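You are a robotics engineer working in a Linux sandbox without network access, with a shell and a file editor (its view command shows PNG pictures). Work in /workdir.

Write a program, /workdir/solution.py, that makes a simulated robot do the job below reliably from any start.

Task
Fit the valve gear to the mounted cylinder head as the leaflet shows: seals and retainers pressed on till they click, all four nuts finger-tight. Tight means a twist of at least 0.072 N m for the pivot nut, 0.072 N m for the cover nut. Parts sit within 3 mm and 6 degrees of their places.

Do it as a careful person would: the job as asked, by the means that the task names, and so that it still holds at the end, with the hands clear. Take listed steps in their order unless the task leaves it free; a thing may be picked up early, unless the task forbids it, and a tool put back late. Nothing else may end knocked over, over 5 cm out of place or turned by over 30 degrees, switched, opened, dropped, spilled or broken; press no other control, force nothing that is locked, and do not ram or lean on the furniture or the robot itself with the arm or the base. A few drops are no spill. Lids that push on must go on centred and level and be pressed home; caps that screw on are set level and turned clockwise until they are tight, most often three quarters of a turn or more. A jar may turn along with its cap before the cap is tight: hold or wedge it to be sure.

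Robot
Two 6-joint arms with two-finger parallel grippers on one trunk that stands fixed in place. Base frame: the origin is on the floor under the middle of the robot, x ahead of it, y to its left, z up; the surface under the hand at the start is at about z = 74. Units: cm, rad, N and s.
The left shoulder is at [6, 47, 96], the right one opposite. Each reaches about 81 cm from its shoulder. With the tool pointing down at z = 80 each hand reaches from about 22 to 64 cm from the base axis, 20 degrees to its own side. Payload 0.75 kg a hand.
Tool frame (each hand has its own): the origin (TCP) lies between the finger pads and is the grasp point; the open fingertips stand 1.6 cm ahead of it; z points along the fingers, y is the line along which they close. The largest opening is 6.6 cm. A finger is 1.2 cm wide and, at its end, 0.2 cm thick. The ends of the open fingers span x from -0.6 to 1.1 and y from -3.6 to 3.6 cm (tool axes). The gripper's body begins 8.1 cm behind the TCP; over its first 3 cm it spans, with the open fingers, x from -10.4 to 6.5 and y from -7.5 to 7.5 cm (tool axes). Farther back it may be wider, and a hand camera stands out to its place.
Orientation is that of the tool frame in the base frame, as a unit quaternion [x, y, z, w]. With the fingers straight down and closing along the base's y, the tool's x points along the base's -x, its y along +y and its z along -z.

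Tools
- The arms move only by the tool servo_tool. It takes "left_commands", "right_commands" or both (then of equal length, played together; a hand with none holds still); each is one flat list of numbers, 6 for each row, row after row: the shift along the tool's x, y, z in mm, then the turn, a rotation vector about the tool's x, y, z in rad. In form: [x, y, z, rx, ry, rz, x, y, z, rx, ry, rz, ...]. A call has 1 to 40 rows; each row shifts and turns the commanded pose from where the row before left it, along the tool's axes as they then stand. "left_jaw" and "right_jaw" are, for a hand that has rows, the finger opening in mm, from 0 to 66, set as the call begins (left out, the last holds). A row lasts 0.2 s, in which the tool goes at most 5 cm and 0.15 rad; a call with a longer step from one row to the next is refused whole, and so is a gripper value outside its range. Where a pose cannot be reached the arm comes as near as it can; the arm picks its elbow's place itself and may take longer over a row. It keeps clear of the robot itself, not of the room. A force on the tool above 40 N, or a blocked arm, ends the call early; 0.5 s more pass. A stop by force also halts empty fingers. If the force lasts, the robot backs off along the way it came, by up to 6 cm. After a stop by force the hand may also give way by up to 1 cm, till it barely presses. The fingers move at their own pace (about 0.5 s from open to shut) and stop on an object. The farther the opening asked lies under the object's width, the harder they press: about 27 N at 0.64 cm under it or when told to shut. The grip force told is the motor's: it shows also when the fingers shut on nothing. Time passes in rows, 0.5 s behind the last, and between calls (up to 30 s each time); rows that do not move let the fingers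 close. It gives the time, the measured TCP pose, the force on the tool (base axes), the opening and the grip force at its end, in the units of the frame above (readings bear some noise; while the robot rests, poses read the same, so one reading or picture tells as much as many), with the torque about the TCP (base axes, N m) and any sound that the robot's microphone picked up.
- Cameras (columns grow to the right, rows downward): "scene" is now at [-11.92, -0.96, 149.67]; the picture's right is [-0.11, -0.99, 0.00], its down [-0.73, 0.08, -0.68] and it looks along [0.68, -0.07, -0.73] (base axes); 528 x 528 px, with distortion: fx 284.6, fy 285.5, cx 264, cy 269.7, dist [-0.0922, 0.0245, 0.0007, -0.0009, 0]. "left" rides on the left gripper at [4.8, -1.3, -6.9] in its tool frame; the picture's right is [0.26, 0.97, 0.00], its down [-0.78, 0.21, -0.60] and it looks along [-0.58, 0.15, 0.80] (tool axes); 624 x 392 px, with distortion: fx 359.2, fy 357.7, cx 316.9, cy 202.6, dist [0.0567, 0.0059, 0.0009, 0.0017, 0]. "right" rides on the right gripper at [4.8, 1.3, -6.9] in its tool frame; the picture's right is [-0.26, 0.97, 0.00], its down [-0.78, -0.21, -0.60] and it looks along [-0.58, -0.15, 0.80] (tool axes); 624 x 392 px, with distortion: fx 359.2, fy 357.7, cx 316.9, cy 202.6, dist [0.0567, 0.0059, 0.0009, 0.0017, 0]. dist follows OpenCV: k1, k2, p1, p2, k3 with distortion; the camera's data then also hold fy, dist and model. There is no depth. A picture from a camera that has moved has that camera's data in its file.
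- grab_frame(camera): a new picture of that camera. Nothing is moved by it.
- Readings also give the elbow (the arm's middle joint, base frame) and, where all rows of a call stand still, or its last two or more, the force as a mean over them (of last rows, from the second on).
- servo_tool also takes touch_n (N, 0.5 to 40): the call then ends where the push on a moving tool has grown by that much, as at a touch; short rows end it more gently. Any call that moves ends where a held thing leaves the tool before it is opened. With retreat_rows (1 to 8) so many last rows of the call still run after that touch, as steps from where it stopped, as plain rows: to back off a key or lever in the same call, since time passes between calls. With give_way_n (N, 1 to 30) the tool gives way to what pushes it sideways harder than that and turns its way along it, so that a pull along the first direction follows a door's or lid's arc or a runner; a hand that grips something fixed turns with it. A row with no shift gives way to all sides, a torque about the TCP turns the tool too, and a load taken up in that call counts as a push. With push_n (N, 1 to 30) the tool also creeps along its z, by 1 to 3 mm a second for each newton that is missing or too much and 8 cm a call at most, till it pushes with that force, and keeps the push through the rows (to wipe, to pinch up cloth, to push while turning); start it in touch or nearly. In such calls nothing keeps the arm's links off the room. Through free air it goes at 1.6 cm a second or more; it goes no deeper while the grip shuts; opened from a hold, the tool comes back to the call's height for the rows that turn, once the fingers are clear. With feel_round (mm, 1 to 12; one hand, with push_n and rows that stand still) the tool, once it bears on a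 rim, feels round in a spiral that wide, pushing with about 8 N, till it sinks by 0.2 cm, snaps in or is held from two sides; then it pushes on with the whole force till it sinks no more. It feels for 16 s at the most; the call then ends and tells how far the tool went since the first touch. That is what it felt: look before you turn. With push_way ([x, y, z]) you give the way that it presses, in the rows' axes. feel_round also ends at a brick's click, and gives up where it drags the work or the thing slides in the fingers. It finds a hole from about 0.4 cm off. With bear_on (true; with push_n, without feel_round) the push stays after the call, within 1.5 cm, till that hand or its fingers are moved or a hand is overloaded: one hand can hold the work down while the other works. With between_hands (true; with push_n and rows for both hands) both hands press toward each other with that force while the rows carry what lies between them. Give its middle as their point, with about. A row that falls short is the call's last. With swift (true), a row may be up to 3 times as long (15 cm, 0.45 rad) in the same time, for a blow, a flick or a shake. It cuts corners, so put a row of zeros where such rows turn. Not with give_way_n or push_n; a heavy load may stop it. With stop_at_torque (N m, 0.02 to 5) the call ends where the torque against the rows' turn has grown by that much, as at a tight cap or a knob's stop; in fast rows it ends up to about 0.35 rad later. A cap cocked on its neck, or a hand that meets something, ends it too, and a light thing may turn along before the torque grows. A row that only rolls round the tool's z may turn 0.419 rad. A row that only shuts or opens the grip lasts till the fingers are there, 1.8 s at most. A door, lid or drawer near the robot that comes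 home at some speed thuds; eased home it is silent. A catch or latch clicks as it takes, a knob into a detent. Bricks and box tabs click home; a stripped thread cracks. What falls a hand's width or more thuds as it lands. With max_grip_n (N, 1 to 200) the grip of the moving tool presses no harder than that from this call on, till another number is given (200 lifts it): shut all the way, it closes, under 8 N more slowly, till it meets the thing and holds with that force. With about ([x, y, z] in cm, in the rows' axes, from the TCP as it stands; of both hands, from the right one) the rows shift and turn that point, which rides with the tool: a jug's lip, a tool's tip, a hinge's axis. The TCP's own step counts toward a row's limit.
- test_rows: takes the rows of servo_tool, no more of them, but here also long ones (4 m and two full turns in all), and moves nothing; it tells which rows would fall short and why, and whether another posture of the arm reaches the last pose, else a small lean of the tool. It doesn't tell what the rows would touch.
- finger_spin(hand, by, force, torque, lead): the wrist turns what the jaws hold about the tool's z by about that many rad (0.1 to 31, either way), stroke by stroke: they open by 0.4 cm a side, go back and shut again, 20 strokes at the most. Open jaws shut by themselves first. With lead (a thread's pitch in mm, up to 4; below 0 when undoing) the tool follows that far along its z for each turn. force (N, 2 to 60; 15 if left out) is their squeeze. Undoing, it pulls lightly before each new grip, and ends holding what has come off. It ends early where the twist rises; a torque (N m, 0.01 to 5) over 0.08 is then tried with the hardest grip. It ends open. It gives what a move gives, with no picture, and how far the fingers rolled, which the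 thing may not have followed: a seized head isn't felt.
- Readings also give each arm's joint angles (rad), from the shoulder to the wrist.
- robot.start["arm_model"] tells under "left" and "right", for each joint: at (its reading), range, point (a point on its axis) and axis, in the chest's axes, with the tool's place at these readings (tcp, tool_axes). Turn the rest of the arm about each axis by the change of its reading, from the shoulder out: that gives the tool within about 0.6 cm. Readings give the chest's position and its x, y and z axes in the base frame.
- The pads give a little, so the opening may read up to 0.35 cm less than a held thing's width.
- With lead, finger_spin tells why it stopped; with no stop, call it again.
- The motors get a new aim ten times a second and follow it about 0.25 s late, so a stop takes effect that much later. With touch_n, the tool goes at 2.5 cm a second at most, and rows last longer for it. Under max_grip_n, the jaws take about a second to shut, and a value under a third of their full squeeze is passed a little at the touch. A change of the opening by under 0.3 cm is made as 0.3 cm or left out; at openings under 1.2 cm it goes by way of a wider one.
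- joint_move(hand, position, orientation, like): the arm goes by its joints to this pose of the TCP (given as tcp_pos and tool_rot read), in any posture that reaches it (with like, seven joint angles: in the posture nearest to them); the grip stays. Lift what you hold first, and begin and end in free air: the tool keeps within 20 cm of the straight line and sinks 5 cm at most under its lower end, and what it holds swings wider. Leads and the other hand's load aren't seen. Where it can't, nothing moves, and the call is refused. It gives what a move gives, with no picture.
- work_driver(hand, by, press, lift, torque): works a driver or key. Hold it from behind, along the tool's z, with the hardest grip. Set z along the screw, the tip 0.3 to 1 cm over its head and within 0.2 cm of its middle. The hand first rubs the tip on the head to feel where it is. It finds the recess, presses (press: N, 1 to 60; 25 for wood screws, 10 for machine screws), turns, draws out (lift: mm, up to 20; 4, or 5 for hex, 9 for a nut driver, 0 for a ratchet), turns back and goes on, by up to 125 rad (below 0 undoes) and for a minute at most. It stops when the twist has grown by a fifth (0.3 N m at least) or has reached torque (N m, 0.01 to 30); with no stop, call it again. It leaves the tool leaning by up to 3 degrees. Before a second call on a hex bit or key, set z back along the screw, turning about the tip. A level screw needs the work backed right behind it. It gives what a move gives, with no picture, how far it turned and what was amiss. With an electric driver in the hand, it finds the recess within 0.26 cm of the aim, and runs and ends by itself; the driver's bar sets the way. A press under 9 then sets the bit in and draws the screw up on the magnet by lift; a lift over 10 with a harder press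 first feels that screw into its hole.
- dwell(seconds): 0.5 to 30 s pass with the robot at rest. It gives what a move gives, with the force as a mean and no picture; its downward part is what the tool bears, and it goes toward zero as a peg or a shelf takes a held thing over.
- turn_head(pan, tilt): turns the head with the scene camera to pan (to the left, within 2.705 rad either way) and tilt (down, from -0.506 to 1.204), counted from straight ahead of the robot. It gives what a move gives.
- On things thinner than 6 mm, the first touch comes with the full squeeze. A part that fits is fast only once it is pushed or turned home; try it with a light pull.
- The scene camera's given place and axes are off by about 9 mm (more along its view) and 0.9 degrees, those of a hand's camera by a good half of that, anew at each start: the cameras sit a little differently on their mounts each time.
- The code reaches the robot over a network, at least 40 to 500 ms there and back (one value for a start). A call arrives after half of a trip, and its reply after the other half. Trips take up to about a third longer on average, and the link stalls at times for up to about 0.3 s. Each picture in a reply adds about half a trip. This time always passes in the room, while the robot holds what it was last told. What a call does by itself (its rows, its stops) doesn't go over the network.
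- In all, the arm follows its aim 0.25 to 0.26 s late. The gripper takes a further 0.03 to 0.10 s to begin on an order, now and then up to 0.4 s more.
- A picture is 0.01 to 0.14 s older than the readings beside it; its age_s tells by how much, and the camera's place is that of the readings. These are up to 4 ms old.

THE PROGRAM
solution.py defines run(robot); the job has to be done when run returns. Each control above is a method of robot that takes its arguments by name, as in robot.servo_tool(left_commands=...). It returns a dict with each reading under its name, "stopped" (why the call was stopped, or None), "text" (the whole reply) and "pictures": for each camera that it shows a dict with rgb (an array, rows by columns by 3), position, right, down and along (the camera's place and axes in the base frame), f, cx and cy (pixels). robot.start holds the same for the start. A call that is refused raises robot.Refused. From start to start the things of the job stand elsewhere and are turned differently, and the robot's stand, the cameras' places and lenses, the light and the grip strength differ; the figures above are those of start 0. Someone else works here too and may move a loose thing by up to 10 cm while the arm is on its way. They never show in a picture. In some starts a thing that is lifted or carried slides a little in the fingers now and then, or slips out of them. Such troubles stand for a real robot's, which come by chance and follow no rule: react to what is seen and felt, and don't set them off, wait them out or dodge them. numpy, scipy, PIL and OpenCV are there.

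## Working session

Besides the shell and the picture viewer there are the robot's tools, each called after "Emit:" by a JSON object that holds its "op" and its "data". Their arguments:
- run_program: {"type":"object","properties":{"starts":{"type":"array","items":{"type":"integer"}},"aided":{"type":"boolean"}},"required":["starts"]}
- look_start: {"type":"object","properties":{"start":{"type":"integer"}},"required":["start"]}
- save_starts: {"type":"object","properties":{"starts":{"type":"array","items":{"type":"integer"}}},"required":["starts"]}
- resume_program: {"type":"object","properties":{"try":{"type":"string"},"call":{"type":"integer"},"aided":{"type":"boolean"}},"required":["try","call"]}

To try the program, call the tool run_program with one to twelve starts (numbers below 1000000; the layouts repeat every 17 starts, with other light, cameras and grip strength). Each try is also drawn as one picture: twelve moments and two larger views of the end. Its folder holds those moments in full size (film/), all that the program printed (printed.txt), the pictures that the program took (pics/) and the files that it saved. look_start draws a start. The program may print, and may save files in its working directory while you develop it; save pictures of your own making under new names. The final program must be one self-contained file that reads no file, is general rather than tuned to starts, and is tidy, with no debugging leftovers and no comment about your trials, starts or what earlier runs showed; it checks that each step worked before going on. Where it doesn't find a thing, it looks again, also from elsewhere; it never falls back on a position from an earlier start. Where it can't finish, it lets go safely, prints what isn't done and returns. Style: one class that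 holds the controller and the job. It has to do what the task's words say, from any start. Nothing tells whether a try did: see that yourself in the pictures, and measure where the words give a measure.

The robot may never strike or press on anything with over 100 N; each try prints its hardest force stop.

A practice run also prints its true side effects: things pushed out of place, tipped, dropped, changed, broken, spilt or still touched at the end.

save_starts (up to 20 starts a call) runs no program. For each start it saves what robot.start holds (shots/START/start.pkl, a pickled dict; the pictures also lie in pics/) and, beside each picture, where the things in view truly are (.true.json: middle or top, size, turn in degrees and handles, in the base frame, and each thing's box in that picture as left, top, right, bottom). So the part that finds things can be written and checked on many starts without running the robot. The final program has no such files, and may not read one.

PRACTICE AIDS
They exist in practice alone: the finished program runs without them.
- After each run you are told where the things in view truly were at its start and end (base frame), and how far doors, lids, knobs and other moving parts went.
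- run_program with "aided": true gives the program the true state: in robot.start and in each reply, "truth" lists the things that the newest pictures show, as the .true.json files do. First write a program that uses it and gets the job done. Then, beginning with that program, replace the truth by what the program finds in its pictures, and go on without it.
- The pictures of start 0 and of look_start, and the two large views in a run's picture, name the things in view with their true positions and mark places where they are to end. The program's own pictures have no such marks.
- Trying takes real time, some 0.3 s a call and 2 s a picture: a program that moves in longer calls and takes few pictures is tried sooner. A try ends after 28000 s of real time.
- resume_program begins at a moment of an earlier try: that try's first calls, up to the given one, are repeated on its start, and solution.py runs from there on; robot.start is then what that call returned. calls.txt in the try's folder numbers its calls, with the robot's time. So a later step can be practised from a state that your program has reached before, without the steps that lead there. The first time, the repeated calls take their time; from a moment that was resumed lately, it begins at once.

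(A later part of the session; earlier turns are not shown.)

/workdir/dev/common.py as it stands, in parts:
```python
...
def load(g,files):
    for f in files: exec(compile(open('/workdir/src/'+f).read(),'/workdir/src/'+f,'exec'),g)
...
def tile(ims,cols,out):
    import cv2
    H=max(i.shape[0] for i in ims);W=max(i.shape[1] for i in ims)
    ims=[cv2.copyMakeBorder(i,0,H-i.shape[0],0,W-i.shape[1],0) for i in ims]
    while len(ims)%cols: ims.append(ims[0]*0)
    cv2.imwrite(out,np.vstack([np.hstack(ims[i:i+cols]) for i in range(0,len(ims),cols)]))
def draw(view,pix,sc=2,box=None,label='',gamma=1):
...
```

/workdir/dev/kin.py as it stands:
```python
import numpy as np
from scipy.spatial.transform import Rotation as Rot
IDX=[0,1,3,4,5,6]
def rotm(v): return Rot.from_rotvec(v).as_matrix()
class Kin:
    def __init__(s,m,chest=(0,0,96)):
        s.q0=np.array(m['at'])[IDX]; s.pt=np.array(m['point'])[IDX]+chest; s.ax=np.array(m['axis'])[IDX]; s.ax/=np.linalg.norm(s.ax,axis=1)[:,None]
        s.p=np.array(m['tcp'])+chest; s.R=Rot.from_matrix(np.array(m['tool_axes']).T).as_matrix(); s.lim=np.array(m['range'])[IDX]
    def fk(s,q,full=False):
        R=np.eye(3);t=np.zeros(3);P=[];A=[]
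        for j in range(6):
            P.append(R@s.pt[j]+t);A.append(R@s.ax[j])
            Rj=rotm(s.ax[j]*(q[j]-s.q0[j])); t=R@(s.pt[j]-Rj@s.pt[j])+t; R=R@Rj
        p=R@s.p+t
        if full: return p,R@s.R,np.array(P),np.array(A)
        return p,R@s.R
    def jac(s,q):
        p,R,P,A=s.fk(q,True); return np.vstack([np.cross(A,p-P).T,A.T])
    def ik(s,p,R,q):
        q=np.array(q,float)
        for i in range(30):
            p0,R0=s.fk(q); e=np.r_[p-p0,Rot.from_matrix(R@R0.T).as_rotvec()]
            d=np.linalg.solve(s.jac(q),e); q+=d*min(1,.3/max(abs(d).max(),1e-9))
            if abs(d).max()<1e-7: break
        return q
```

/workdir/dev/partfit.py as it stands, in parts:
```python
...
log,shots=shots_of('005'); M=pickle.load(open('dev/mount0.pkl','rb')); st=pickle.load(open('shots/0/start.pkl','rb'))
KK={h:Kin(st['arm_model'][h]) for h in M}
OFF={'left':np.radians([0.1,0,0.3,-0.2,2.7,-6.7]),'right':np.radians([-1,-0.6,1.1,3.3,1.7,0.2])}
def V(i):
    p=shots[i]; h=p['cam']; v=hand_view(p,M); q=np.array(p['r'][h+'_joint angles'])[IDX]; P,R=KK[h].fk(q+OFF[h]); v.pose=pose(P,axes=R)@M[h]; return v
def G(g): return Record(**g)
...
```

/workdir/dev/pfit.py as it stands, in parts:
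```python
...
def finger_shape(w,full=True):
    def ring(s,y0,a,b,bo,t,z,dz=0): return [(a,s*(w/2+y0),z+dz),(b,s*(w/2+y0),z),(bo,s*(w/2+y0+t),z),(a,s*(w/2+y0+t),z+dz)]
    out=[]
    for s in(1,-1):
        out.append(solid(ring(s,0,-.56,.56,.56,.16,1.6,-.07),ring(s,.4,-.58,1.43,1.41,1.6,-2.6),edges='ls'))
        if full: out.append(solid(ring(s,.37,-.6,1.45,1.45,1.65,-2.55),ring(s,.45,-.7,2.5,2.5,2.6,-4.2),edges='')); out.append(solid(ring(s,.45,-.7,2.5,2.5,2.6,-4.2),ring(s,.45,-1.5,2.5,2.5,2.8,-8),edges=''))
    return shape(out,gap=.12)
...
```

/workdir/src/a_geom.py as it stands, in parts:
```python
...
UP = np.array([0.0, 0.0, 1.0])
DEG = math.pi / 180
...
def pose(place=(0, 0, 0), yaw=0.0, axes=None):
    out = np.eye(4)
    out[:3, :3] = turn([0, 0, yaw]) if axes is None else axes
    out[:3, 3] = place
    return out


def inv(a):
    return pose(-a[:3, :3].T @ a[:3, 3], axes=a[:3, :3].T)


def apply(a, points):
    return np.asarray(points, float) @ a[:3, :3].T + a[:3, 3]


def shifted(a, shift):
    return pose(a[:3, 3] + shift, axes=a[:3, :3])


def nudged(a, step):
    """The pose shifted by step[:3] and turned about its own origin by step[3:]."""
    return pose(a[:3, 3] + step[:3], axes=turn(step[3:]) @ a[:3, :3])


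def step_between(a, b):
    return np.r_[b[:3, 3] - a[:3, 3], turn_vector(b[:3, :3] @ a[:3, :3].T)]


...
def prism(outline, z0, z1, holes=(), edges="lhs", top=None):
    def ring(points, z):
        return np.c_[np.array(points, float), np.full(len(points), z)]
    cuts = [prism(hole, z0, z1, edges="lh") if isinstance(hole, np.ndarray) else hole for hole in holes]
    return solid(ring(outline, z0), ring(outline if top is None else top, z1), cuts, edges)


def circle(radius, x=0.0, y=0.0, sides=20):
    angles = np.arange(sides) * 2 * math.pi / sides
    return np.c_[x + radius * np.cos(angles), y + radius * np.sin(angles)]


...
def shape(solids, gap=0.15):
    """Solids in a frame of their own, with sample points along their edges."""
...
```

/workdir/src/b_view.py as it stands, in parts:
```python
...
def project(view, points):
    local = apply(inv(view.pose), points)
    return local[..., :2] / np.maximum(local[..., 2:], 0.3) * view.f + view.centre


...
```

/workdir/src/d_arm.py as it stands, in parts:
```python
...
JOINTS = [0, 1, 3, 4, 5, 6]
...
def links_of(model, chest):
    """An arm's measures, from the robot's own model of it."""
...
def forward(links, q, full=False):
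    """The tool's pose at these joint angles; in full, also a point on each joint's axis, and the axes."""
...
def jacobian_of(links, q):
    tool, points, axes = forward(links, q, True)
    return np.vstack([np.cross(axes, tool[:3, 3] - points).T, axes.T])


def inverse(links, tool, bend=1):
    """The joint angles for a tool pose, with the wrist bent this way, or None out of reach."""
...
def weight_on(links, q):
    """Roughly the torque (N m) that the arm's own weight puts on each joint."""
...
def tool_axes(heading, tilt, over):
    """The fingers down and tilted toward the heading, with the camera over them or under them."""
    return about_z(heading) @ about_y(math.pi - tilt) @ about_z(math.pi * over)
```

View /workdir/dev/a.png

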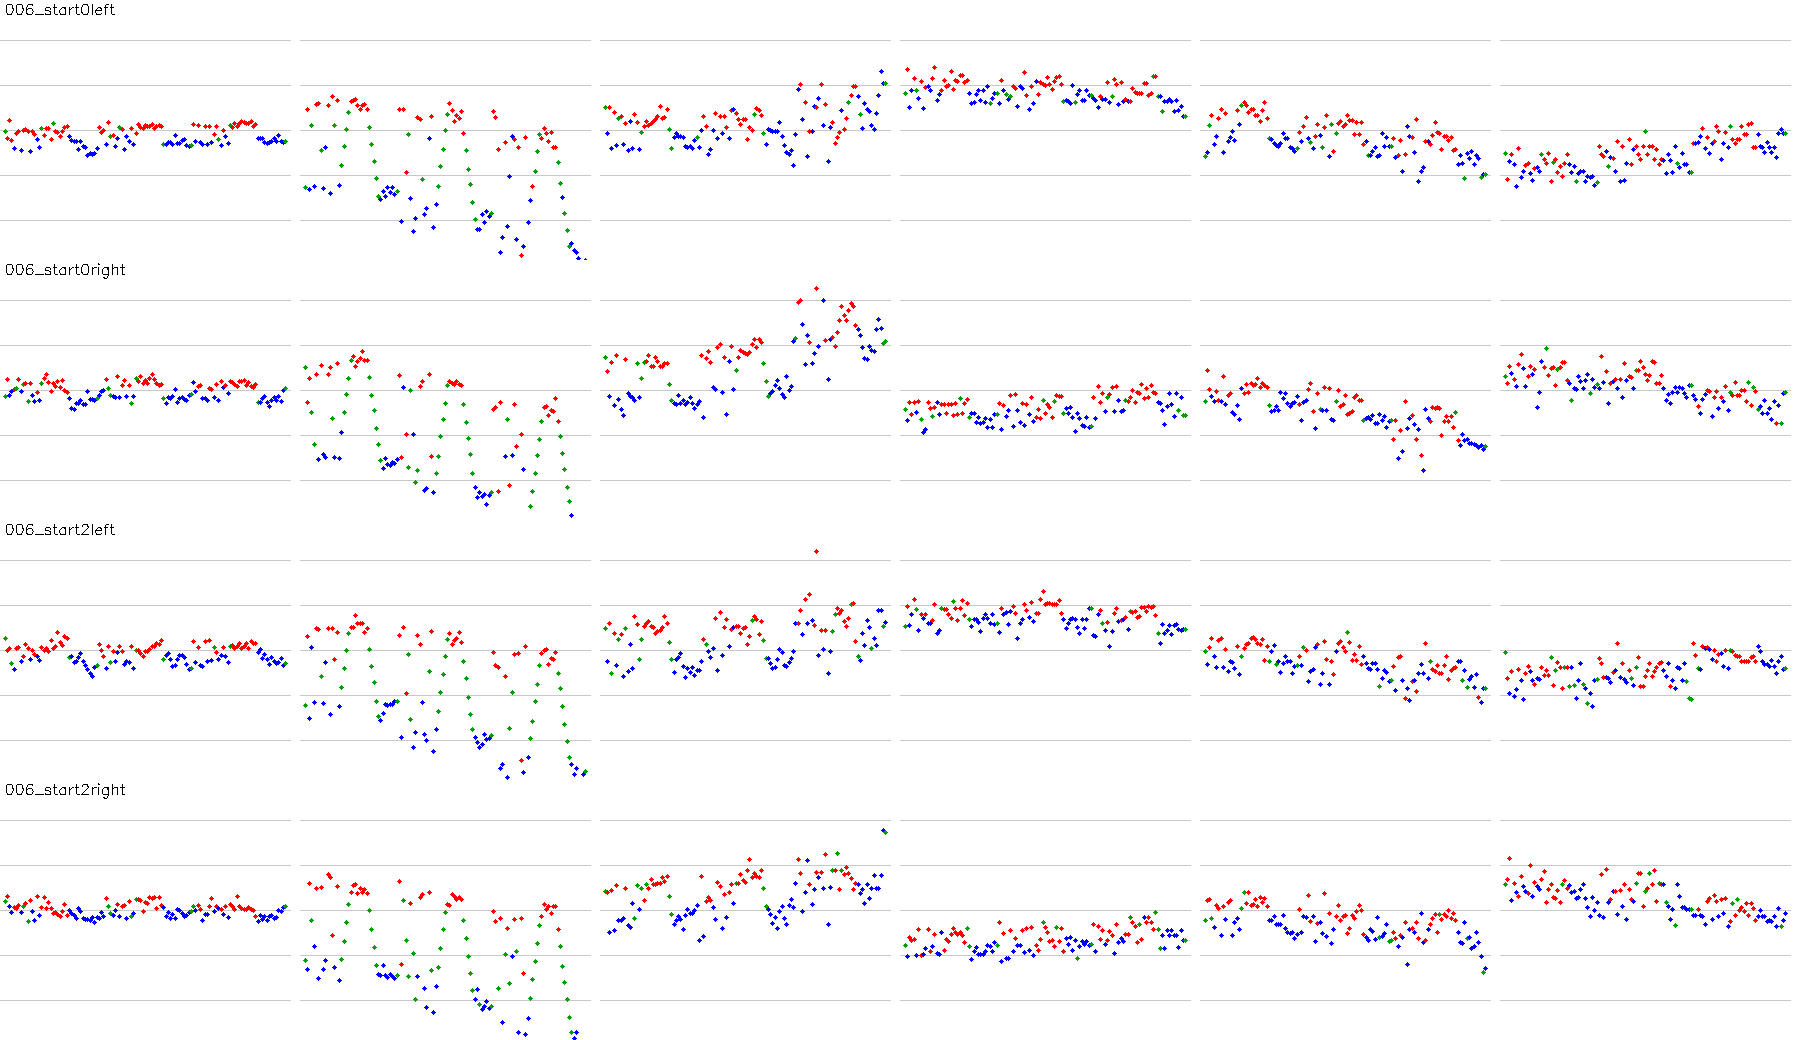

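```bash
cd /workdir && ls -la --time-style=full-iso runs/006_start0 runs/006_start2 | cut -c30-; cat > dev/an_fric2.py <<'EOF'
import sys; sys.path.insert(0,'/workdir/dev')
from common import *
load(globals(),['a_geom.py','d_arm.py'])
from scipy.optimize import least_squares
for run in sys.argv[1:]:
  log,L=pickle.load(open(f'/workdir/runs/{run}/log.pkl','rb'))
  for h in L:
    C=np.array([l[1][h][0] for l in log]); Q=np.array([l[1][h][1] for l in log]); d=np.degrees(np.diff(Q,axis=0,prepend=Q[:1])); W=np.array([weight_on(L[h],q) for q in Q])
    P0=forward(L[h],C[0]); FC=[forward(L[h],c) for c in C]; m=np.abs(d)>.2
    def lag(x):
        X=nudged(P0,x[:6])@inv(P0); out=[]
        for c,f in zip(C,FC):
            q=inverse(L[h],X@f); out.append(c if q is None else q)
        return np.degrees(np.array(out)-Q)
    def res(x):
        s=np.sign(d); return ((lag(x)-s*(x[6:12]+x[12:18]*np.abs(W))-x[18:24]*W)*m)
    r=least_squares(lambda x:np.r_[res(x).ravel(),x[12:24]*.3],np.zeros(24),loss='soft_l1',f_scale=.15); x=r.x; E=res(x)
    print(run,h,'x0',x[:3],np.degrees(x[3:6]),'\n  b',x[6:12],'b/Nm',x[12:18].round(3),'sag/Nm',x[18:24],'\n  sd',np.sqrt((E**2).sum(0)/m.sum(0)))
    if h=='left' and run==sys.argv[1]:
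        l=lag(x)
        for i in list(range(83,123)): print(log[i][0],l[i],d[i])
EOF
python dev/an_fric2.py 006_start0 006_start2
```

```text
096 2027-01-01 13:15:41.042510605 +0000 .
096 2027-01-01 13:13:25.614505655 +0000 ..
656 1970-01-01 00:00:00.000000000 +0000 calls.txt
096 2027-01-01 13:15:41.026510605 +0000 film
082 1970-01-01 00:00:00.000000000 +0000 film.png
122 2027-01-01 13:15:33.558510332 +0000 log.pkl
096 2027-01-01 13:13:25.835245809 +0000 pics
  0 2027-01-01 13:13:25.812255820 +0000 printed.txt
914 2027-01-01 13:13:25.517649608 +0000 solution.py



096 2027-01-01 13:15:45.662510774 +0000 .
096 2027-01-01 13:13:25.614505655 +0000 ..
659 1970-01-01 00:00:00.000000000 +0000 calls.txt
096 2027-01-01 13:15:45.626510773 +0000 film
674 1970-01-01 00:00:00.000000000 +0000 film.png
122 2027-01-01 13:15:38.602510516 +0000 log.pkl
096 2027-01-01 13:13:25.951801372 +0000 pics
  0 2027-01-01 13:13:25.916249344 +0000 printed.txt
914 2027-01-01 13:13:25.621546482 +0000 solution.py
006_start0 left x0 [ 0.18 -0.24  0.5 ] [-1.08 -0.64 -0.21] 
  b [0.17 0.63 0.64 0.17 0.35 0.1 ] b/Nm [ 0.    0.06 -0.1  -0.23 -0.39  0.01] sag/Nm [ 0.   -0.17 -0.08 -0.94 -0.15 -0.03] 
  sd [0.08 0.21 0.32 0.14 0.2  0.18]
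big [-0.21 -0.11 -0.91 -0.3  -0.25 -0.07] [-0.73  2.61 -0.6  -1.13 -1.53 -0.1 ]
big [ 0.15 -0.78  0.1  -0.49 -0.21 -0.04] [ 2.31  0.78 -0.11 -0.7   1.57 -0.3 ]
big [-0.17 -3.14  0.31 -0.23  0.07  0.14] [-1.54 -2.52  1.7   2.92  2.   -0.62]
big [-0.19 -2.8  -0.5  -0.31 -0.61  0.29] [-0.84 -0.47 -2.16 -0.24 -2.01  3.61]
big [ 0.12 -0.61 -0.21 -0.3  -0.17 -0.18] [ 3.09  3.06  0.65 -2.17  1.58 -4.19]
big [-0.16 -2.56 -1.36  0.09  0.4   0.09] [-4.16 -3.35 -1.41  3.9  -0.54  3.66]
big [ 0.21 -1.43 -0.81 -0.4   0.19 -0.27] [ 1.98 -0.08  0.53 -2.29 -3.18 -3.19]
big [-0.15 -0.55 -0.83 -0.2   0.17 -0.08] [-1.69 -0.1  -1.54 -0.01  2.53 -1.09]
big [-0.02 -0.59 -0.32  0.19 -0.14 -0.04] [ 0.13  3.2  -0.44  0.83 -1.24  1.34]
big [ 0.19 -2.81 -0.25 -0.01  0.54  0.35] [ 3.81 -1.68  3.37  1.35  1.97  1.76]
big [-0.13 -0.71 -0.18 -0.42 -0.75  0.16] [ 0.    1.79 -3.89 -3.08 -0.48  1.21]
big [-0.24 -3.19  0.21  0.07 -0.58 -0.39] [-2.85  0.17  1.27  2.56 -1.72 -1.38]
big [ 0.16 -2.98 -0.66 -0.39 -0.51 -0.04] [ 0.22 -3.25 -0.27 -0.37 -0.83 -1.84]
big [-0.07 -0.56 -0.22 -0.27  0.08  0.19] [-0.36  1.59  1.76  0.77  3.33  0.33]
big [-0.15 -2.47 -1.49 -0.34  0.08 -0.17] [-0.95 -1.27 -0.95 -4.27 -3.41 -1.12]
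up [ 0.23 -1.98 -0.73 -0.33  0.    0.29] [ 0.01 -0.09 -0.36  0.38  0.48 -0.05]
up [ 0.18 -1.67 -0.61 -0.05  0.22  0.02] [0.45 0.09 0.28 0.12 0.18 0.68]
up [ 0.27 -1.31 -1.08 -0.13  0.5  -0.07] [0.3  0.05 0.87 0.48 0.13 0.49]
up [ 0.18 -0.87 -0.94 -0.17  0.28  0.04] [ 0.48 -0.03  0.26  0.43  0.62  0.29]
up [ 0.24 -0.48 -0.85 -0.18  0.26  0.03] [0.33 0.02 0.3  0.4  0.42 0.41]
up [ 0.28 -0.56 -0.36 -0.17 -0.1   0.32] [ 0.34  0.49 -0.09  0.4   0.76  0.11]
up [ 0.24 -0.34 -0.78  0.04  0.19  0.14] [0.43 0.18 0.82 0.18 0.11 0.58]
up [ 0.22 -0.45 -0.53  0.05  0.2   0.16] [0.41 0.52 0.15 0.39 0.39 0.39]
up [ 0.19 -0.61 -0.18 -0.21  0.11  0.37] [0.42 0.57 0.04 0.66 0.5  0.19]
up [ 0.24 -0.41 -0.03 -0.18  0.19  0.4 ] [0.35 0.2  0.26 0.37 0.32 0.38]
up [ 0.12 -0.74  0.17  0.19 -0.1  -0.13] [0.51 0.74 0.19 0.03 0.69 0.93]
up [ 0.15 -0.73  0.18  0.2  -0.1  -0.11] [0.35 0.39 0.39 0.39 0.4  0.39]
down [-0.14 -1.08 -0.05 -0.24 -0.41  0.16] [-0.1  -0.05 -0.17  0.05 -0.08 -0.68]
down [-0.13 -1.54 -0.45 -0.25 -0.22 -0.11] [-0.4   0.05  0.   -0.39 -0.6  -0.14]
down [-0.14 -1.86 -0.76 -0.58 -0.39 -0.13] [-0.38 -0.09 -0.09 -0.07 -0.23 -0.39]
down [-0.21 -2.22 -0.21 -0.35 -0.73 -0.24] [-0.32 -0.04 -0.95 -0.63 -0.06 -0.29]
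down [-0.23 -2.62 -0.34 -0.35 -0.18 -0.03] [-0.38 -0.01 -0.27 -0.39 -0.95 -0.61]
down [-0.19 -2.97 -0.37 -0.31 -0.3  -0.14] [-0.42 -0.05 -0.37 -0.44 -0.28 -0.3 ]
down [-0.15 -2.9  -0.68 -0.34 -0.14 -0.26] [-0.43 -0.47 -0.09 -0.36 -0.56 -0.28]
down [-0.08 -3.08 -0.76 -0.58 -0.42 -0.15] [-0.47 -0.23 -0.32 -0.16 -0.12 -0.52]
down [-0.13 -3.11 -0.42 -0.32 -0.23 -0.37] [-0.34 -0.37 -0.74 -0.65 -0.58 -0.18]
down [-0.01 -3.25 -0.03 -0.54 -0.29  0.15] [-0.51 -0.27 -0.79 -0.18 -0.34 -0.93]
down [-0.13 -3.46  0.52 -0.44 -0.71  0.24] [-0.27 -0.2  -0.95 -0.49  0.02 -0.5 ]
down [-0.14 -3.4   0.26 -0.67 -0.66  0.13] [-0.37 -0.46 -0.13 -0.17 -0.45 -0.29]
rest [-0.1  -3.31  0.25 -0.66 -0.66  0.14] [-0.04 -0.09  0.01 -0.01 -0.01 -0.01]
006_start0 right x0 [0.36 0.32 0.6 ] [ 0.81 -0.83  0.06] 
  b [0.17 0.78 0.7  0.14 0.19 0.15] b/Nm [ 0.    0.05 -0.07 -0.    0.07  0.01] sag/Nm [-0.   -0.16 -0.13 -0.8  -0.2  -0.02] 
  sd [0.09 0.45 0.32 0.14 0.24 0.17]
006_start2 left x0 [ 0.16 -0.21  0.51] [-0.91 -0.6  -0.16] 
  b [0.15 0.34 1.09 0.13 0.23 0.09] b/Nm [-0.    0.09 -0.17  0.18 -0.21  0.03] sag/Nm [ 0.   -0.17 -0.05 -0.44 -0.36  0.01] 
  sd [0.1  0.19 0.29 0.14 0.21 0.19]
006_start2 right x0 [0.1  0.3  0.39] [ 0.84 -0.33  0.08] 
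  b [0.1  0.48 1.13 0.16 0.29 0.12] b/Nm [-0.    0.08 -0.2  -0.25 -0.31 -0.05] sag/Nm [-0.   -0.14 -0.04 -0.67 -0.13  0.04] 
  sd [0.1  0.16 0.27 0.16 0.2  0.21]
```

```bash
cd /workdir && cat > dev/an_fric3.py <<'EOF'
import sys; sys.path.insert(0,'/workdir/dev')
from common import *
load(globals(),['a_geom.py','d_arm.py'])
A={0:[],1:[],2:[]};B={0:[],1:[],2:[]}
for run in sys.argv[1:]:
  log,L=pickle.load(open(f'/workdir/runs/{run}/log.pkl','rb'))
  for h in L:
    C=np.array([l[1][h][0] for l in log]); Q=np.array([l[1][h][1] for l in log])
    for k in range(3):
        for a,b in((22,28),(35,40)):
            i=np.arange(a,b)+41*k; lag=(C-Q)[i]; lag=lag-lag.mean(0); A[k].append(np.degrees(lag))
            J=jacobian_of(L[h],Q[i[0]]); R=forward(L[h],Q[i[0]])[:3,:3]; e=lag@J.T; B[k].append(np.c_[e[:,:3]@R*10,np.degrees(e[:,3:]@R)])
for k in A:
    X=np.vstack(A[k]); Y=np.vstack(B[k]); print('joint sd',X.std(0),'tool sd mm/deg',Y.std(0)); print(np.c_[np.corrcoef(X.T),np.corrcoef(Y.T)])
    D=[np.diff(a,axis=0) for a in A[k]]; print('ac',sum((d[1:]*d[:-1]).sum(0) for d in D)/sum((d[1:]**2).sum(0) for d in D))
EOF
python dev/an_fric3.py 006_start0 006_start2; head -c 1500 runs/006_start0/calls.txt
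```

```text
joint sd [0.09 0.08 0.09 0.11 0.11 0.17] tool sd mm/deg [0.42 0.37 0.31 0.08 0.12 0.14]
[[ 1.   -0.17 -0.01 -0.65  0.12  0.51  1.    0.21  0.06 -0.16  0.48 -0.2 ]
 [-0.17  1.   -0.75 -0.02  0.44  0.16  0.21  1.   -0.22  0.08  0.07 -0.15]
 [-0.01 -0.75  1.    0.08 -0.6  -0.19  0.06 -0.22  1.   -0.21  0.44  0.2 ]
 [-0.65 -0.02  0.08  1.   -0.05 -0.51 -0.16  0.08 -0.21  1.    0.03 -0.18]
 [ 0.12  0.44 -0.6  -0.05  1.    0.02  0.48  0.07  0.44  0.03  1.   -0.01]
 [ 0.51  0.16 -0.19 -0.51  0.02  1.   -0.2  -0.15  0.2  -0.18 -0.01  1.  ]]
ac [-0.52 -0.51 -0.31 -0.7  -0.44 -0.49]
joint sd [0.07 0.1  0.17 0.13 0.15 0.17] tool sd mm/deg [0.73 0.42 0.52 0.12 0.14 0.12]
[[ 1.   -0.1   0.2  -0.81 -0.29  0.72  1.    0.13  0.54 -0.11  0.64  0.18]
 [-0.1   1.   -0.8  -0.08  0.72  0.23  0.13  1.    0.01 -0.16 -0.07  0.12]
 [ 0.2  -0.8   1.    0.11 -0.57 -0.03  0.54  0.01  1.    0.27  0.8   0.41]
 [-0.81 -0.08  0.11  1.    0.22 -0.71 -0.11 -0.16  0.27  1.    0.04  0.12]
 [-0.29  0.72 -0.57  0.22  1.    0.09  0.64 -0.07  0.8   0.04  1.    0.45]
 [ 0.72  0.23 -0.03 -0.71  0.09  1.    0.18  0.12  0.41  0.12  0.45  1.  ]]
ac [-0.35 -0.56 -0.16 -0.49 -0.59 -0.51]
joint sd [0.06 0.14 0.33 0.13 0.17 0.18] tool sd mm/deg [1.21 0.65 0.89 0.13 0.19 0.11]
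[[ 1.   -0.16  0.07 -0.48 -0.1   0.48  1.   -0.1   0.89 -0.04  0.92  0.06]
 [-0.16  1.   -0.78 -0.06  0.83 -0.16 -0.1   1.   -0.08 -0.4  -0.06 -0.17]
 [ 0.07 -0.78  1.    0.15 -0.7   0.12  0.89 -0.08  1.   -0.01  0.86  0.06]
 [-0.48 -0.06  0.15  1.    0.   -0.79 -0.04 -0.4  -0.01  1.    0.04  0.3 ]
 [-0.1   0.83 -0.7   0.    1.   -0.17  0.92 -0.06  0.86  0.04  1.   -0.01]
 [ 0.48 -0.16  0.12 -0.79 -0.17  1.    0.06 -0.17  0.06  0.3  -0.01  1.  ]]
ac [-0.49 -0.29  0.18 -0.68 -0.3  -0.61]
1 4.7 s servo_tool
2 7.7 s servo_tool
3 9.0 s servo_tool
4 11.9 s servo_tool
5 13.5 s servo_tool
6 16.4 s servo_tool
7 18.0 s servo_tool
8 19.7 s servo_tool
9 20.9 s servo_tool
10 23.8 s servo_tool
11 25.0 s servo_tool
12 26.6 s servo_tool
13 29.4 s servo_tool
14 30.6 s servo_tool
15 32.3 s servo_tool
16 34.1 s servo_tool
17 35.1 s servo_tool
18 36.1 s servo_tool
19 37.2 s servo_tool
20 38.2 s servo_tool
21 39.2 s servo_tool
22 40.3 s servo_tool
23 41.3 s servo_tool
24 42.4 s servo_tool
25 43.4 s servo_tool
26 44.5 s servo_tool
27 45.5 s servo_tool
28 46.5 s servo_tool
29 47.6 s servo_tool
30 48.6 s servo_tool
31 49.7 s servo_tool
32 50.8 s servo_tool
33 51.8 s servo_tool
34 52.8 s servo_tool
35 54.0 s servo_tool
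36 55.2 s servo_tool
37 56.4 s servo_tool
38 57.4 s servo_tool
39 58.5 s servo_tool
40 59.8 s servo_tool
41 61.6 s servo_tool
42 66.4 s servo_tool
43 68.1 s servo_tool
44 69.3 s servo_tool
45 70.9 s servo_tool
46 72.7 s servo_tool
47 74.3 s servo_tool
48 77.1 s servo_tool
49 78.6 s servo_tool
50 80.0 s servo_tool
51 81.6 s servo_tool
52 84.7 s servo_tool
53 86.4 s servo_tool
54 88.0 s servo_tool
55 90.9 s servo_tool
56 92.2 s servo_tool
57 93.9 s servo_tool
58 94.9 s servo_tool
59 95.9 s servo_tool
60 97.0 s servo_tool
61 98.0 s servo_tool
62 99.0 s servo_tool
63 100.2 s servo_tool
64 101.2 s servo_tool
65 102.4 s servo_tool
66 103.4 s servo_tool
67 104.5 s servo_tool
68 105.6 s servo_tool
69 106.6 s servo_tool
70 107.7 s servo_tool
71 108.7 s servo_tool
72 109.8 s s
```

```bash
cd /workdir && cat > dev/an_fric4.py <<'EOF'
import sys; sys.path.insert(0,'/workdir/dev')
from common import *
load(globals(),['a_geom.py','d_arm.py'])
from scipy.optimize import least_squares
rows=[]
for run in sys.argv[1:]:
  log,L=pickle.load(open(f'/workdir/runs/{run}/log.pkl','rb'))
  for h in L:
    C=np.array([l[1][h][0] for l in log]); Q=np.array([l[1][h][1] for l in log]); d=np.degrees(np.diff(Q,axis=0,prepend=Q[:1])); W=np.array([weight_on(L[h],q) for q in Q])
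    T=np.array([jacobian_of(L[h],q).T@np.r_[np.array(l[1][h][2])/100,l[1][h][3]] for q,l in zip(Q,log)]); lag=np.degrees(C-Q)
    im=np.full((260,6*300,3),255,np.uint8); sc=[100,25,50,200,200,400]
    for j in range(6):
        for y in(-100,-50,0,50,100): cv2.line(im,(j*300,int(130-y)),(j*300+290,int(130-y)),(200,200,200))
        cv2.putText(im,'%.2f'%(100/sc[j]),(j*300+100,28),0,.5,(0,0,0),1)
        for i in range(len(lag)):
            col=(0,0,255) if d[i,j]>.08 else (255,0,0) if d[i,j]<-.08 else (0,160,0)
            cv2.circle(im,(int(j*300+5+i*2.3),int(130-T[i,j]*sc[j])),2,col,-1)
    cv2.putText(im,run+h,(4,14),0,.5,(0,0,0),1); rows.append(im)
cv2.imwrite('dev/a.png',np.vstack(rows))
EOF
python dev/an_fric4.py 006_start0 006_start2
```

```text
(no output)
```

View /workdir/dev/a.png

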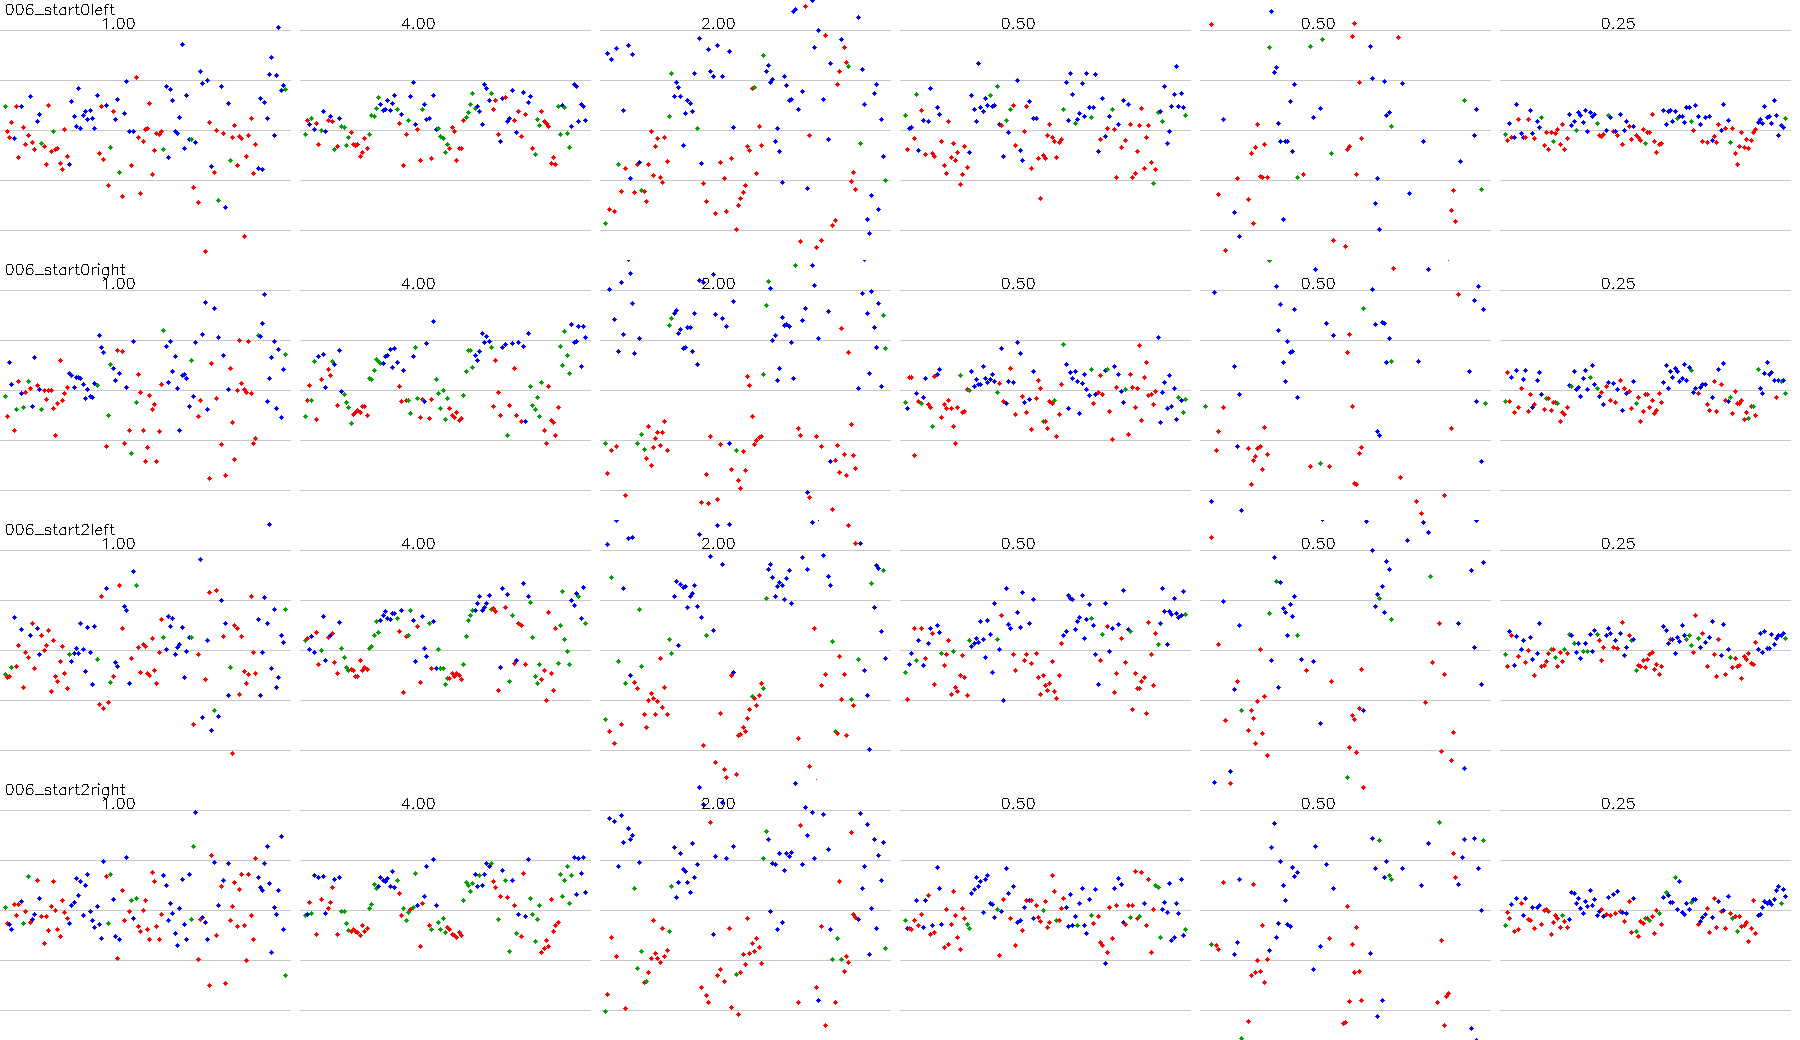

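```bash
cd /workdir && cat > dev/exp_press.py <<'EOF'
import sys; sys.path.insert(0,'/workdir/dev')
from common import *
load(globals(),['a_geom.py','d_arm.py'])
def run(robot):
    r=robot.start; h='right'; L=links_of(r['arm_model'][h],np.array(r['chest position']))
    def meas(r): return pose(r[h+'_tcp_pos'],axes=Rotation.from_quat(r[h+'_tool_rot']).as_matrix())
    def qm(r):
        q=np.array(r[h+'_joint angles'])[JOINTS]*L.signs; w=np.r_[[100]*3,[700]*3]
        return q+np.linalg.lstsq(np.vstack([jacobian_of(L,q)*w[:,None],np.eye(6)*1500]),np.r_[step_between(forward(L,q),meas(r))*w,np.zeros(6)],rcond=None)[0]
    S=Record(C=None,r=r)
    def show(tag,r):
        S.r=r; extra=[l for l in r['text'].split('\n') if not l.startswith(('left_','right_','chest','head pan','clock','right joints','left joints'))]
        q=inverse(L,S.C); print(tag,'t',r['clock'],'p',np.array(r[h+'_tcp_pos']),'cmd-p',S.C[:3,3]-r[h+'_tcp_pos'],'lag',None if q is None else np.degrees(q-qm(r)),'F',r.get(h+'_mean force',r[h+'_contact_force']),r['stopped'],extra)
    def jm(T,tag):
        S.C=T; show(tag,robot.joint_move(hand=h,position=[float(x) for x in T[:3,3]],orientation=[float(x) for x in Rotation.from_matrix(T[:3,:3]).as_quat()]))
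    def sv(d,n,tag,still=0,**kw):
        rows=(list(S.C[:3,:3].T@np.array(d,float)*10/n)+[0,0,0])*n+[0]*6*still; S.C=shifted(S.C,d)
        show(tag,robot.servo_tool(right_commands=[float(x) for x in rows],**kw))
    A=tool_axes(.2,30*DEG,0)
    for i in range(8): jm(pose([62,-36,90-.5*i],axes=A),'jm')
    for i in range(3): sv([0,0,-.5],1,'sv',right_jaw=7)
    sv([0,0,-12],24,'touch',touch_n=4)
    sv([0,0,0],1,'still',2); sv([0,0,0],1,'still',2)
    S.C=meas(S.r)
    for i in range(7): sv([0,0,-1],2,'press',3)
    for i in range(5): sv([0,0,2],2,'back',3)
    sv([0,0,-5],10,'touch',touch_n=2); S.C=meas(S.r)
    way=[float(x) for x in A.T@-UP]
    sv([0,0,0],15,'push10',push_n=10,push_way=way); sv([0,0,0],1,'still',2)
    sv([0,0,0],15,'push25',push_n=25,push_way=way); sv([0,0,0],1,'still',2)
    for i in range(4): sv([0,0,2],2,'back',3)
EOF
cp dev/exp_press.py solution.py
```

```text
(no output)
```

Emit:
{"op": "run_program", "data": {"starts": [0]}}

```text
start 0: the program ran to its end; ended at 61 s after 35 calls; force stops 3, the hardest at 44 N; side effects: none; picture: runs/007_start0/film.png
truly, at the start (base frame, cm): valve spring middle [29.8, 29.0, 75.5], turned 35.0 degrees; push rod middle [35.5, 21.0, 79.8], turned -90.0 degrees; rocker arm middle [25.1, -30.4, 74.5], turned 128.0 degrees; valve spring middle [39.3, -17.7, 75.5], turned -2.0 degrees; push rod middle [35.5, 17.0, 79.8], turned -90.0 degrees; rocker arm middle [32.1, -10.5, 74.5], turned -69.0 degrees; guide plate middle [32.9, -32.7, 74.8], turned 180.0 degrees; cork gasket middle [47.6, -27.0, 74.6], turned -92.0 degrees; rocker cover middle [45.6, 18.8, 77.5], turned 89.0 degrees; stem seal middle [36.9, 26.8, 74.4], turned 13.0 degrees; spring retainer middle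 [30.5, 2.7, 74.4], turned -173.0 degrees; spring retainer middle [24.7, -36.7, 74.4], turned -62.0 degrees; pivot nut middle [51.7, 8.1, 74.6], turned 44.0 degrees; pivot nut middle [30.3, 20.6, 74.6], turned -176.0 degrees; cover nut middle [55.9, -16.1, 74.5], turned -88.0 degrees; cover nut middle [40.4, 7.4, 74.5], turned 50.0 degrees
truly, at the end (base frame, cm): valve spring middle [29.8, 29.0, 75.5], turned 35.0 degrees; push rod middle [35.5, 21.0, 79.8], turned -90.0 degrees; rocker arm middle [25.1, -30.4, 74.5], turned 128.0 degrees; valve spring middle [39.3, -17.7, 75.5], turned -2.0 degrees; push rod middle [35.5, 17.0, 79.8], turned -90.0 degrees; rocker arm middle [32.1, -10.5, 74.5], turned -69.0 degrees; guide plate middle [32.9, -32.7, 74.8], turned 180.0 degrees; cork gasket middle [47.6, -27.0, 74.6], turned -92.0 degrees; rocker cover middle [45.6, 18.8, 77.5], turned 89.0 degrees; stem seal middle [36.9, 26.8, 74.4], turned 13.0 degrees; spring retainer middle [30.5, 2.7, 74.4], turned -173.0 degrees; spring retainer middle [24.7, -36.7, 74.4], turned -62.0 degrees; pivot nut middle [51.7, 8.1, 74.6], turned 44.0 degrees; pivot nut middle [30.3, 20.6, 74.6], turned -176.0 degrees; cover nut middle [40.4, 7.4, 74.5], turned 50.0 degrees; call-out tray middle [49.5, -67.0, 75.4], turned -90.0 degrees
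6 -4.36] lag [-0.01  5.29 -0.57 -0.06 -3.27 -0.04] F [6.54, 0.93, -3.52] None ['stops so far: 2, the hardest at 44 N']
back t 42.1 p [ 61.76 -36.09  83.41] cmd-p [ 0.03 -0.01 -4.29] lag [-0.    5.27 -0.56 -0.07 -3.47 -0.04] F [4.27, 0.42, -3.72] None ['stops so far: 2, the hardest at 44 N']
touch t 44.0 p [ 62.22 -36.02  83.69] cmd-p [-0.43 -0.08 -9.57] lag [ 0.01 11.66 -1.21  0.01 -7.62 -0.2 ] F [1.5, 1.3, -0.3] stopped in row 5 (right hand): the force on the tool changed by as much as was asked; the commanded pose now lies on the row's line, as far along as the tool got ['stops so far: 2, the hardest at 44 N', "stopped in row 5 (right hand): the force on the tool changed by as much as was asked; the commanded pose now lies on the row's line, as far along as the tool got"]
push10 t 47.8 p [ 62.46 -36.01  78.07] cmd-p [-0.24 -0.01  5.62] lag [ 0.03 -6.91 -0.02  0.02  7.05  0.01] F [-0.74, 0.03, 2.09] None ['stops so far: 2, the hardest at 44 N']
still t 49.2 p [ 62.49 -36.    78.02] cmd-p [-0.27 -0.02  5.67] lag [ 0.03 -7.    0.01  0.02  7.17  0.01] F [-3.24, -0.75, 2.29] None ['stops so far: 2, the hardest at 44 N']
push25 t 52.0 p [ 62.77 -35.95  76.14] cmd-p [-0.55 -0.07  7.55] lag [ 0.03 -9.74  0.67 -0.05  9.82  0.01] F [-13.44, -2.61, 10.25] stopped in row 9 (right hand): the force on the tool passed its limit at 40 N (the readings are from after the stop); the commanded pose is now the measured one ['stops so far: 3, the hardest at 44 N', 'stopped in row 9 (right hand): the force on the tool passed its limit at 40 N (the readings are from after the stop); the commanded pose is now the measured one']
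still t 53.5 p [ 62.76 -35.94  76.17] cmd-p [-0.54 -0.08  7.52] lag [ 0.02 -9.67  0.53 -0.05  9.97  0.  ] F [7.41, 1.74, 1.53] None ['stops so far: 3, the hardest at 44 N']
back t 55.3 p [ 62.34 -36.    76.89] cmd-p [-0.12 -0.02  8.8 ] lag [ -0.01 -10.42  -0.48   0.1   10.46  -0.11] F [6.21, 1.04, -4.13] None ['stops so far: 3, the hardest at 44 N']
back t 57.1 p [ 62.3  -35.98  78.84] cmd-p [-0.08 -0.04  8.85] lag [-0.04 -9.88 -1.58  0.11 10.92 -0.25] F [5.32, 0.66, -4.05] None ['stops so far: 3, the hardest at 44 N']
back t 58.9 p [ 62.25 -36.    80.77] cmd-p [-0.03 -0.02  8.92] lag [-0.02 -9.25 -2.8  -0.01 11.41 -0.12] F [3.86, 0.52, -3.57] None ['stops so far: 3, the hardest at 44 N']
back t 60.8 p [ 62.06 -36.02  82.56] cmd-p [0.16 0.   9.13] lag [-0.03 -8.59 -4.26 -0.03 11.9  -0.07] F [1.95, 0.58, -3.9] None ['stops so far: 3, the hardest at 44 N']
```

```bash
cd /workdir && cut -c1-330 runs/007_start0/printed.txt | head -26
```

```text
jm t 2.3 p [ 61.95 -35.9   89.79] cmd-p [ 0.05 -0.1   0.21] lag [-0.06 -0.31  0.3  -0.2  -0.54  0.31] F [1.4, 1.4, 2.9] None []
jm t 3.3 p [ 61.94 -35.89  89.3 ] cmd-p [ 0.06 -0.11  0.2 ] lag [-0.06 -0.32  0.32 -0.27 -0.54  0.36] F [2.1, 0.7, 2.5] None []
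jm t 4.3 p [ 61.94 -35.9   88.81] cmd-p [ 0.06 -0.1   0.19] lag [-0.06 -0.27  0.26 -0.25 -0.49  0.35] F [1.4, 0.1, 3.7] None []
jm t 5.4 p [ 61.91 -35.93  88.32] cmd-p [ 0.09 -0.07  0.18] lag [-0.03 -0.21  0.17 -0.26 -0.45  0.44] F [1.3, 0.7, 2.9] None []
jm t 6.5 p [ 61.9  -35.95  87.76] cmd-p [ 0.1  -0.05  0.24] lag [-0.02 -0.28  0.16 -0.24 -0.42  0.44] F [1.3, 0.2, 3.1] None []
jm t 7.5 p [ 61.92 -35.97  87.33] cmd-p [ 0.08 -0.03  0.17] lag [-0.   -0.21  0.17 -0.23 -0.41  0.34] F [1.5, 0.5, 2.3] None []
jm t 8.6 p [ 61.94 -35.95  86.78] cmd-p [ 0.06 -0.05  0.22] lag [-0.02 -0.3   0.24 -0.21 -0.44  0.33] F [1.3, 1.0, 3.3] None []
jm t 9.6 p [ 61.94 -35.94  86.34] cmd-p [ 0.06 -0.06  0.16] lag [-0.02 -0.27  0.32 -0.23 -0.58  0.31] F [1.1, 0.4, 2.9] None []
sv t 11.2 p [ 61.87 -36.01  85.7 ] cmd-p [0.13 0.01 0.3 ] lag [ 0.02 -0.2  -0.11 -0.14 -0.15  0.32] F [0.1, -0.6, 2.0] None []
sv t 12.2 p [ 61.86 -36.03  85.29] cmd-p [0.14 0.03 0.21] lag [ 0.01 -0.14 -0.03 -0.03 -0.3   0.24] F [1.5, 0.4, 3.0] None []
sv t 13.2 p [ 61.87 -36.05  84.77] cmd-p [0.13 0.05 0.23] lag [ 0.03 -0.12 -0.12 -0.02 -0.17  0.24] F [2.1, 0.8, 1.4] None []
touch t 18.0 p [ 61.8  -36.1   76.11] cmd-p [ 0.2   0.1  -3.11] lag [ 0.04  4.37 -1.1   0.36 -3.66 -0.13] F [-3.1, -1.5, 5.1] stopped in row 20 (right hand): the force on the tool changed by as much as was asked; the commanded pose now lies on the row's line, as far along as the tool got ["stopped in row 20 (right hand): the for
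still t 19.4 p [ 61.8  -36.11  76.12] cmd-p [ 0.2   0.11 -3.12] lag [ 0.05  4.4  -1.13  0.36 -3.66 -0.13] F [-2.1, -0.39, 2.76] None []
still t 20.8 p [ 61.79 -36.1   76.12] cmd-p [ 0.21  0.1  -3.12] lag [ 0.04  4.4  -1.13  0.36 -3.67 -0.13] F [-1.15, -0.35, 1.38] None []
press t 22.7 p [ 61.97 -36.07  76.11] cmd-p [-0.18 -0.03 -0.99] lag [ 0.03  1.16 -0.2  -0.18 -0.33  0.32] F [-3.11, -0.46, 4.6] None []
press t 24.5 p [ 62.05 -36.08  76.04] cmd-p [-0.26 -0.02 -1.92] lag [ 0.06  2.36 -0.45 -0.27 -0.99  0.32] F [-20.01, -3.54, 20.55] None []
press t 26.0 p [ 62.23 -36.02  76.1 ] cmd-p [-0.44 -0.08 -2.98] lag [ 0.05  3.64 -0.69 -0.41 -1.54  0.33] F [-28.21, -4.91, 28.31] stopped in row 4 (right hand): the force on the tool passed its limit at 41 N (the readings are from after the stop); the commanded pose is now the measured one ['stops so far: 1, the hardest at 41 N
press t 27.9 p [ 62.4  -35.99  76.11] cmd-p [-0.61 -0.11 -3.99] lag [ 0.04  4.91 -1.06 -0.25 -1.85  0.18] F [-9.88, -1.89, 9.32] None ['stops so far: 1, the hardest at 41 N']
press t 29.7 p [ 62.53 -35.99  76.03] cmd-p [-0.74 -0.11 -4.91] lag [ 0.05  6.11 -1.46 -0.13 -2.22  0.04] F [-23.81, -4.49, 23.14] None ['stops so far: 1, the hardest at 41 N']
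press t 31.1 p [ 62.64 -35.94  76.13] cmd-p [-0.85 -0.16 -6.01] lag [ 0.03  7.56 -1.87 -0.21 -2.97  0.05] F [-5.3, -0.5, 8.1] stopped in row 3 (right hand): the force on the tool passed its limit at 44 N (the readings are from after the stop); the commanded pose is now the measured one ['stops so far: 2, the hardest at 44 N', 's
press t 33.0 p [ 62.79 -35.93  76.13] cmd-p [-1.   -0.17 -7.01] lag [ 0.04  8.9  -2.45 -0.08 -3.23 -0.09] F [-8.52, -1.49, 8.06] None ['stops so far: 2, the hardest at 44 N']
back t 34.9 p [ 62.52 -35.95  76.16] cmd-p [-0.73 -0.15 -5.04] lag [ 0.04  6.25 -1.35 -0.4  -2.62  0.29] F [6.97, 1.51, -2.17] None ['stops so far: 2, the hardest at 44 N']
back t 36.7 p [ 62.15 -36.04  77.57] cmd-p [-0.36 -0.06 -4.45] lag [ 0.03  5.65 -1.23 -0.14 -2.85  0.09] F [7.74, 1.0, -4.38] None ['stops so far: 2, the hardest at 44 N']
back t 38.5 p [ 62.09 -36.06  79.39] cmd-p [-0.3  -0.04 -4.27] lag [ 0.04  5.28 -0.78 -0.16 -3.05  0.11] F [6.91, 1.34, -3.94] None ['stops so far: 2, the hardest at 44 N']
back t 40.3 p [ 61.97 -36.04  81.48] cmd-p [-0.18 -0.06 -4.36] lag [-0.01  5.29 -0.57 -0.06 -3.27 -0.04] F [6.54, 0.93, -3.52] None ['stops so far: 2, the hardest at 44 N']
back t 42.1 p [ 61.76 -36.09  83.41] cmd-p [ 0.03 -0.01 -4.29] lag [-0.    5.27 -0.56 -0.07 -3.47 -0.04] F [4.27, 0.42, -3.72] None ['stops so far: 2, the hardest at 44 N']
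```

```bash
cd /workdir && cat > dev/gripview.py <<'EOF'
import sys; sys.path.insert(0,'/workdir/dev')
exec(open('/workdir/dev/partfit.py').read().split("def G(g)")[0])
def box(x0,x1,y0,y1,z0,z1): return prism([(x0,y0),(x1,y0),(x1,y1),(x0,y1)],z0,z1)
ims=[]
for i in(38,39,41,42):
    v=V(i); r=shots[i]['r']; q=np.array(r['left_joint angles'])[IDX]; P,R=KK['left'].fk(q+OFF['left']); T=pose(P,axes=R)
    B=[box(-1.6,2.6,-7.5,7.5,-11.1,-8.1),box(3.4,6.5,-2.7,.1,-9.5,-6.3),box(-10.4,-1.6,-5,5,-14,-10.4)]
    pix=[project(v,apply(T,shape([b],.15).points)) for b in B]+[project(v,apply(T,shape(finger_shape(r['left_grip_width']).solids[:1]).points))]
    ims.append(draw(v,pix,1.5,gamma=.6))
tile(ims,2,'dev/a.png')
EOF
python dev/gripview.py
```

```text
(no output)
```

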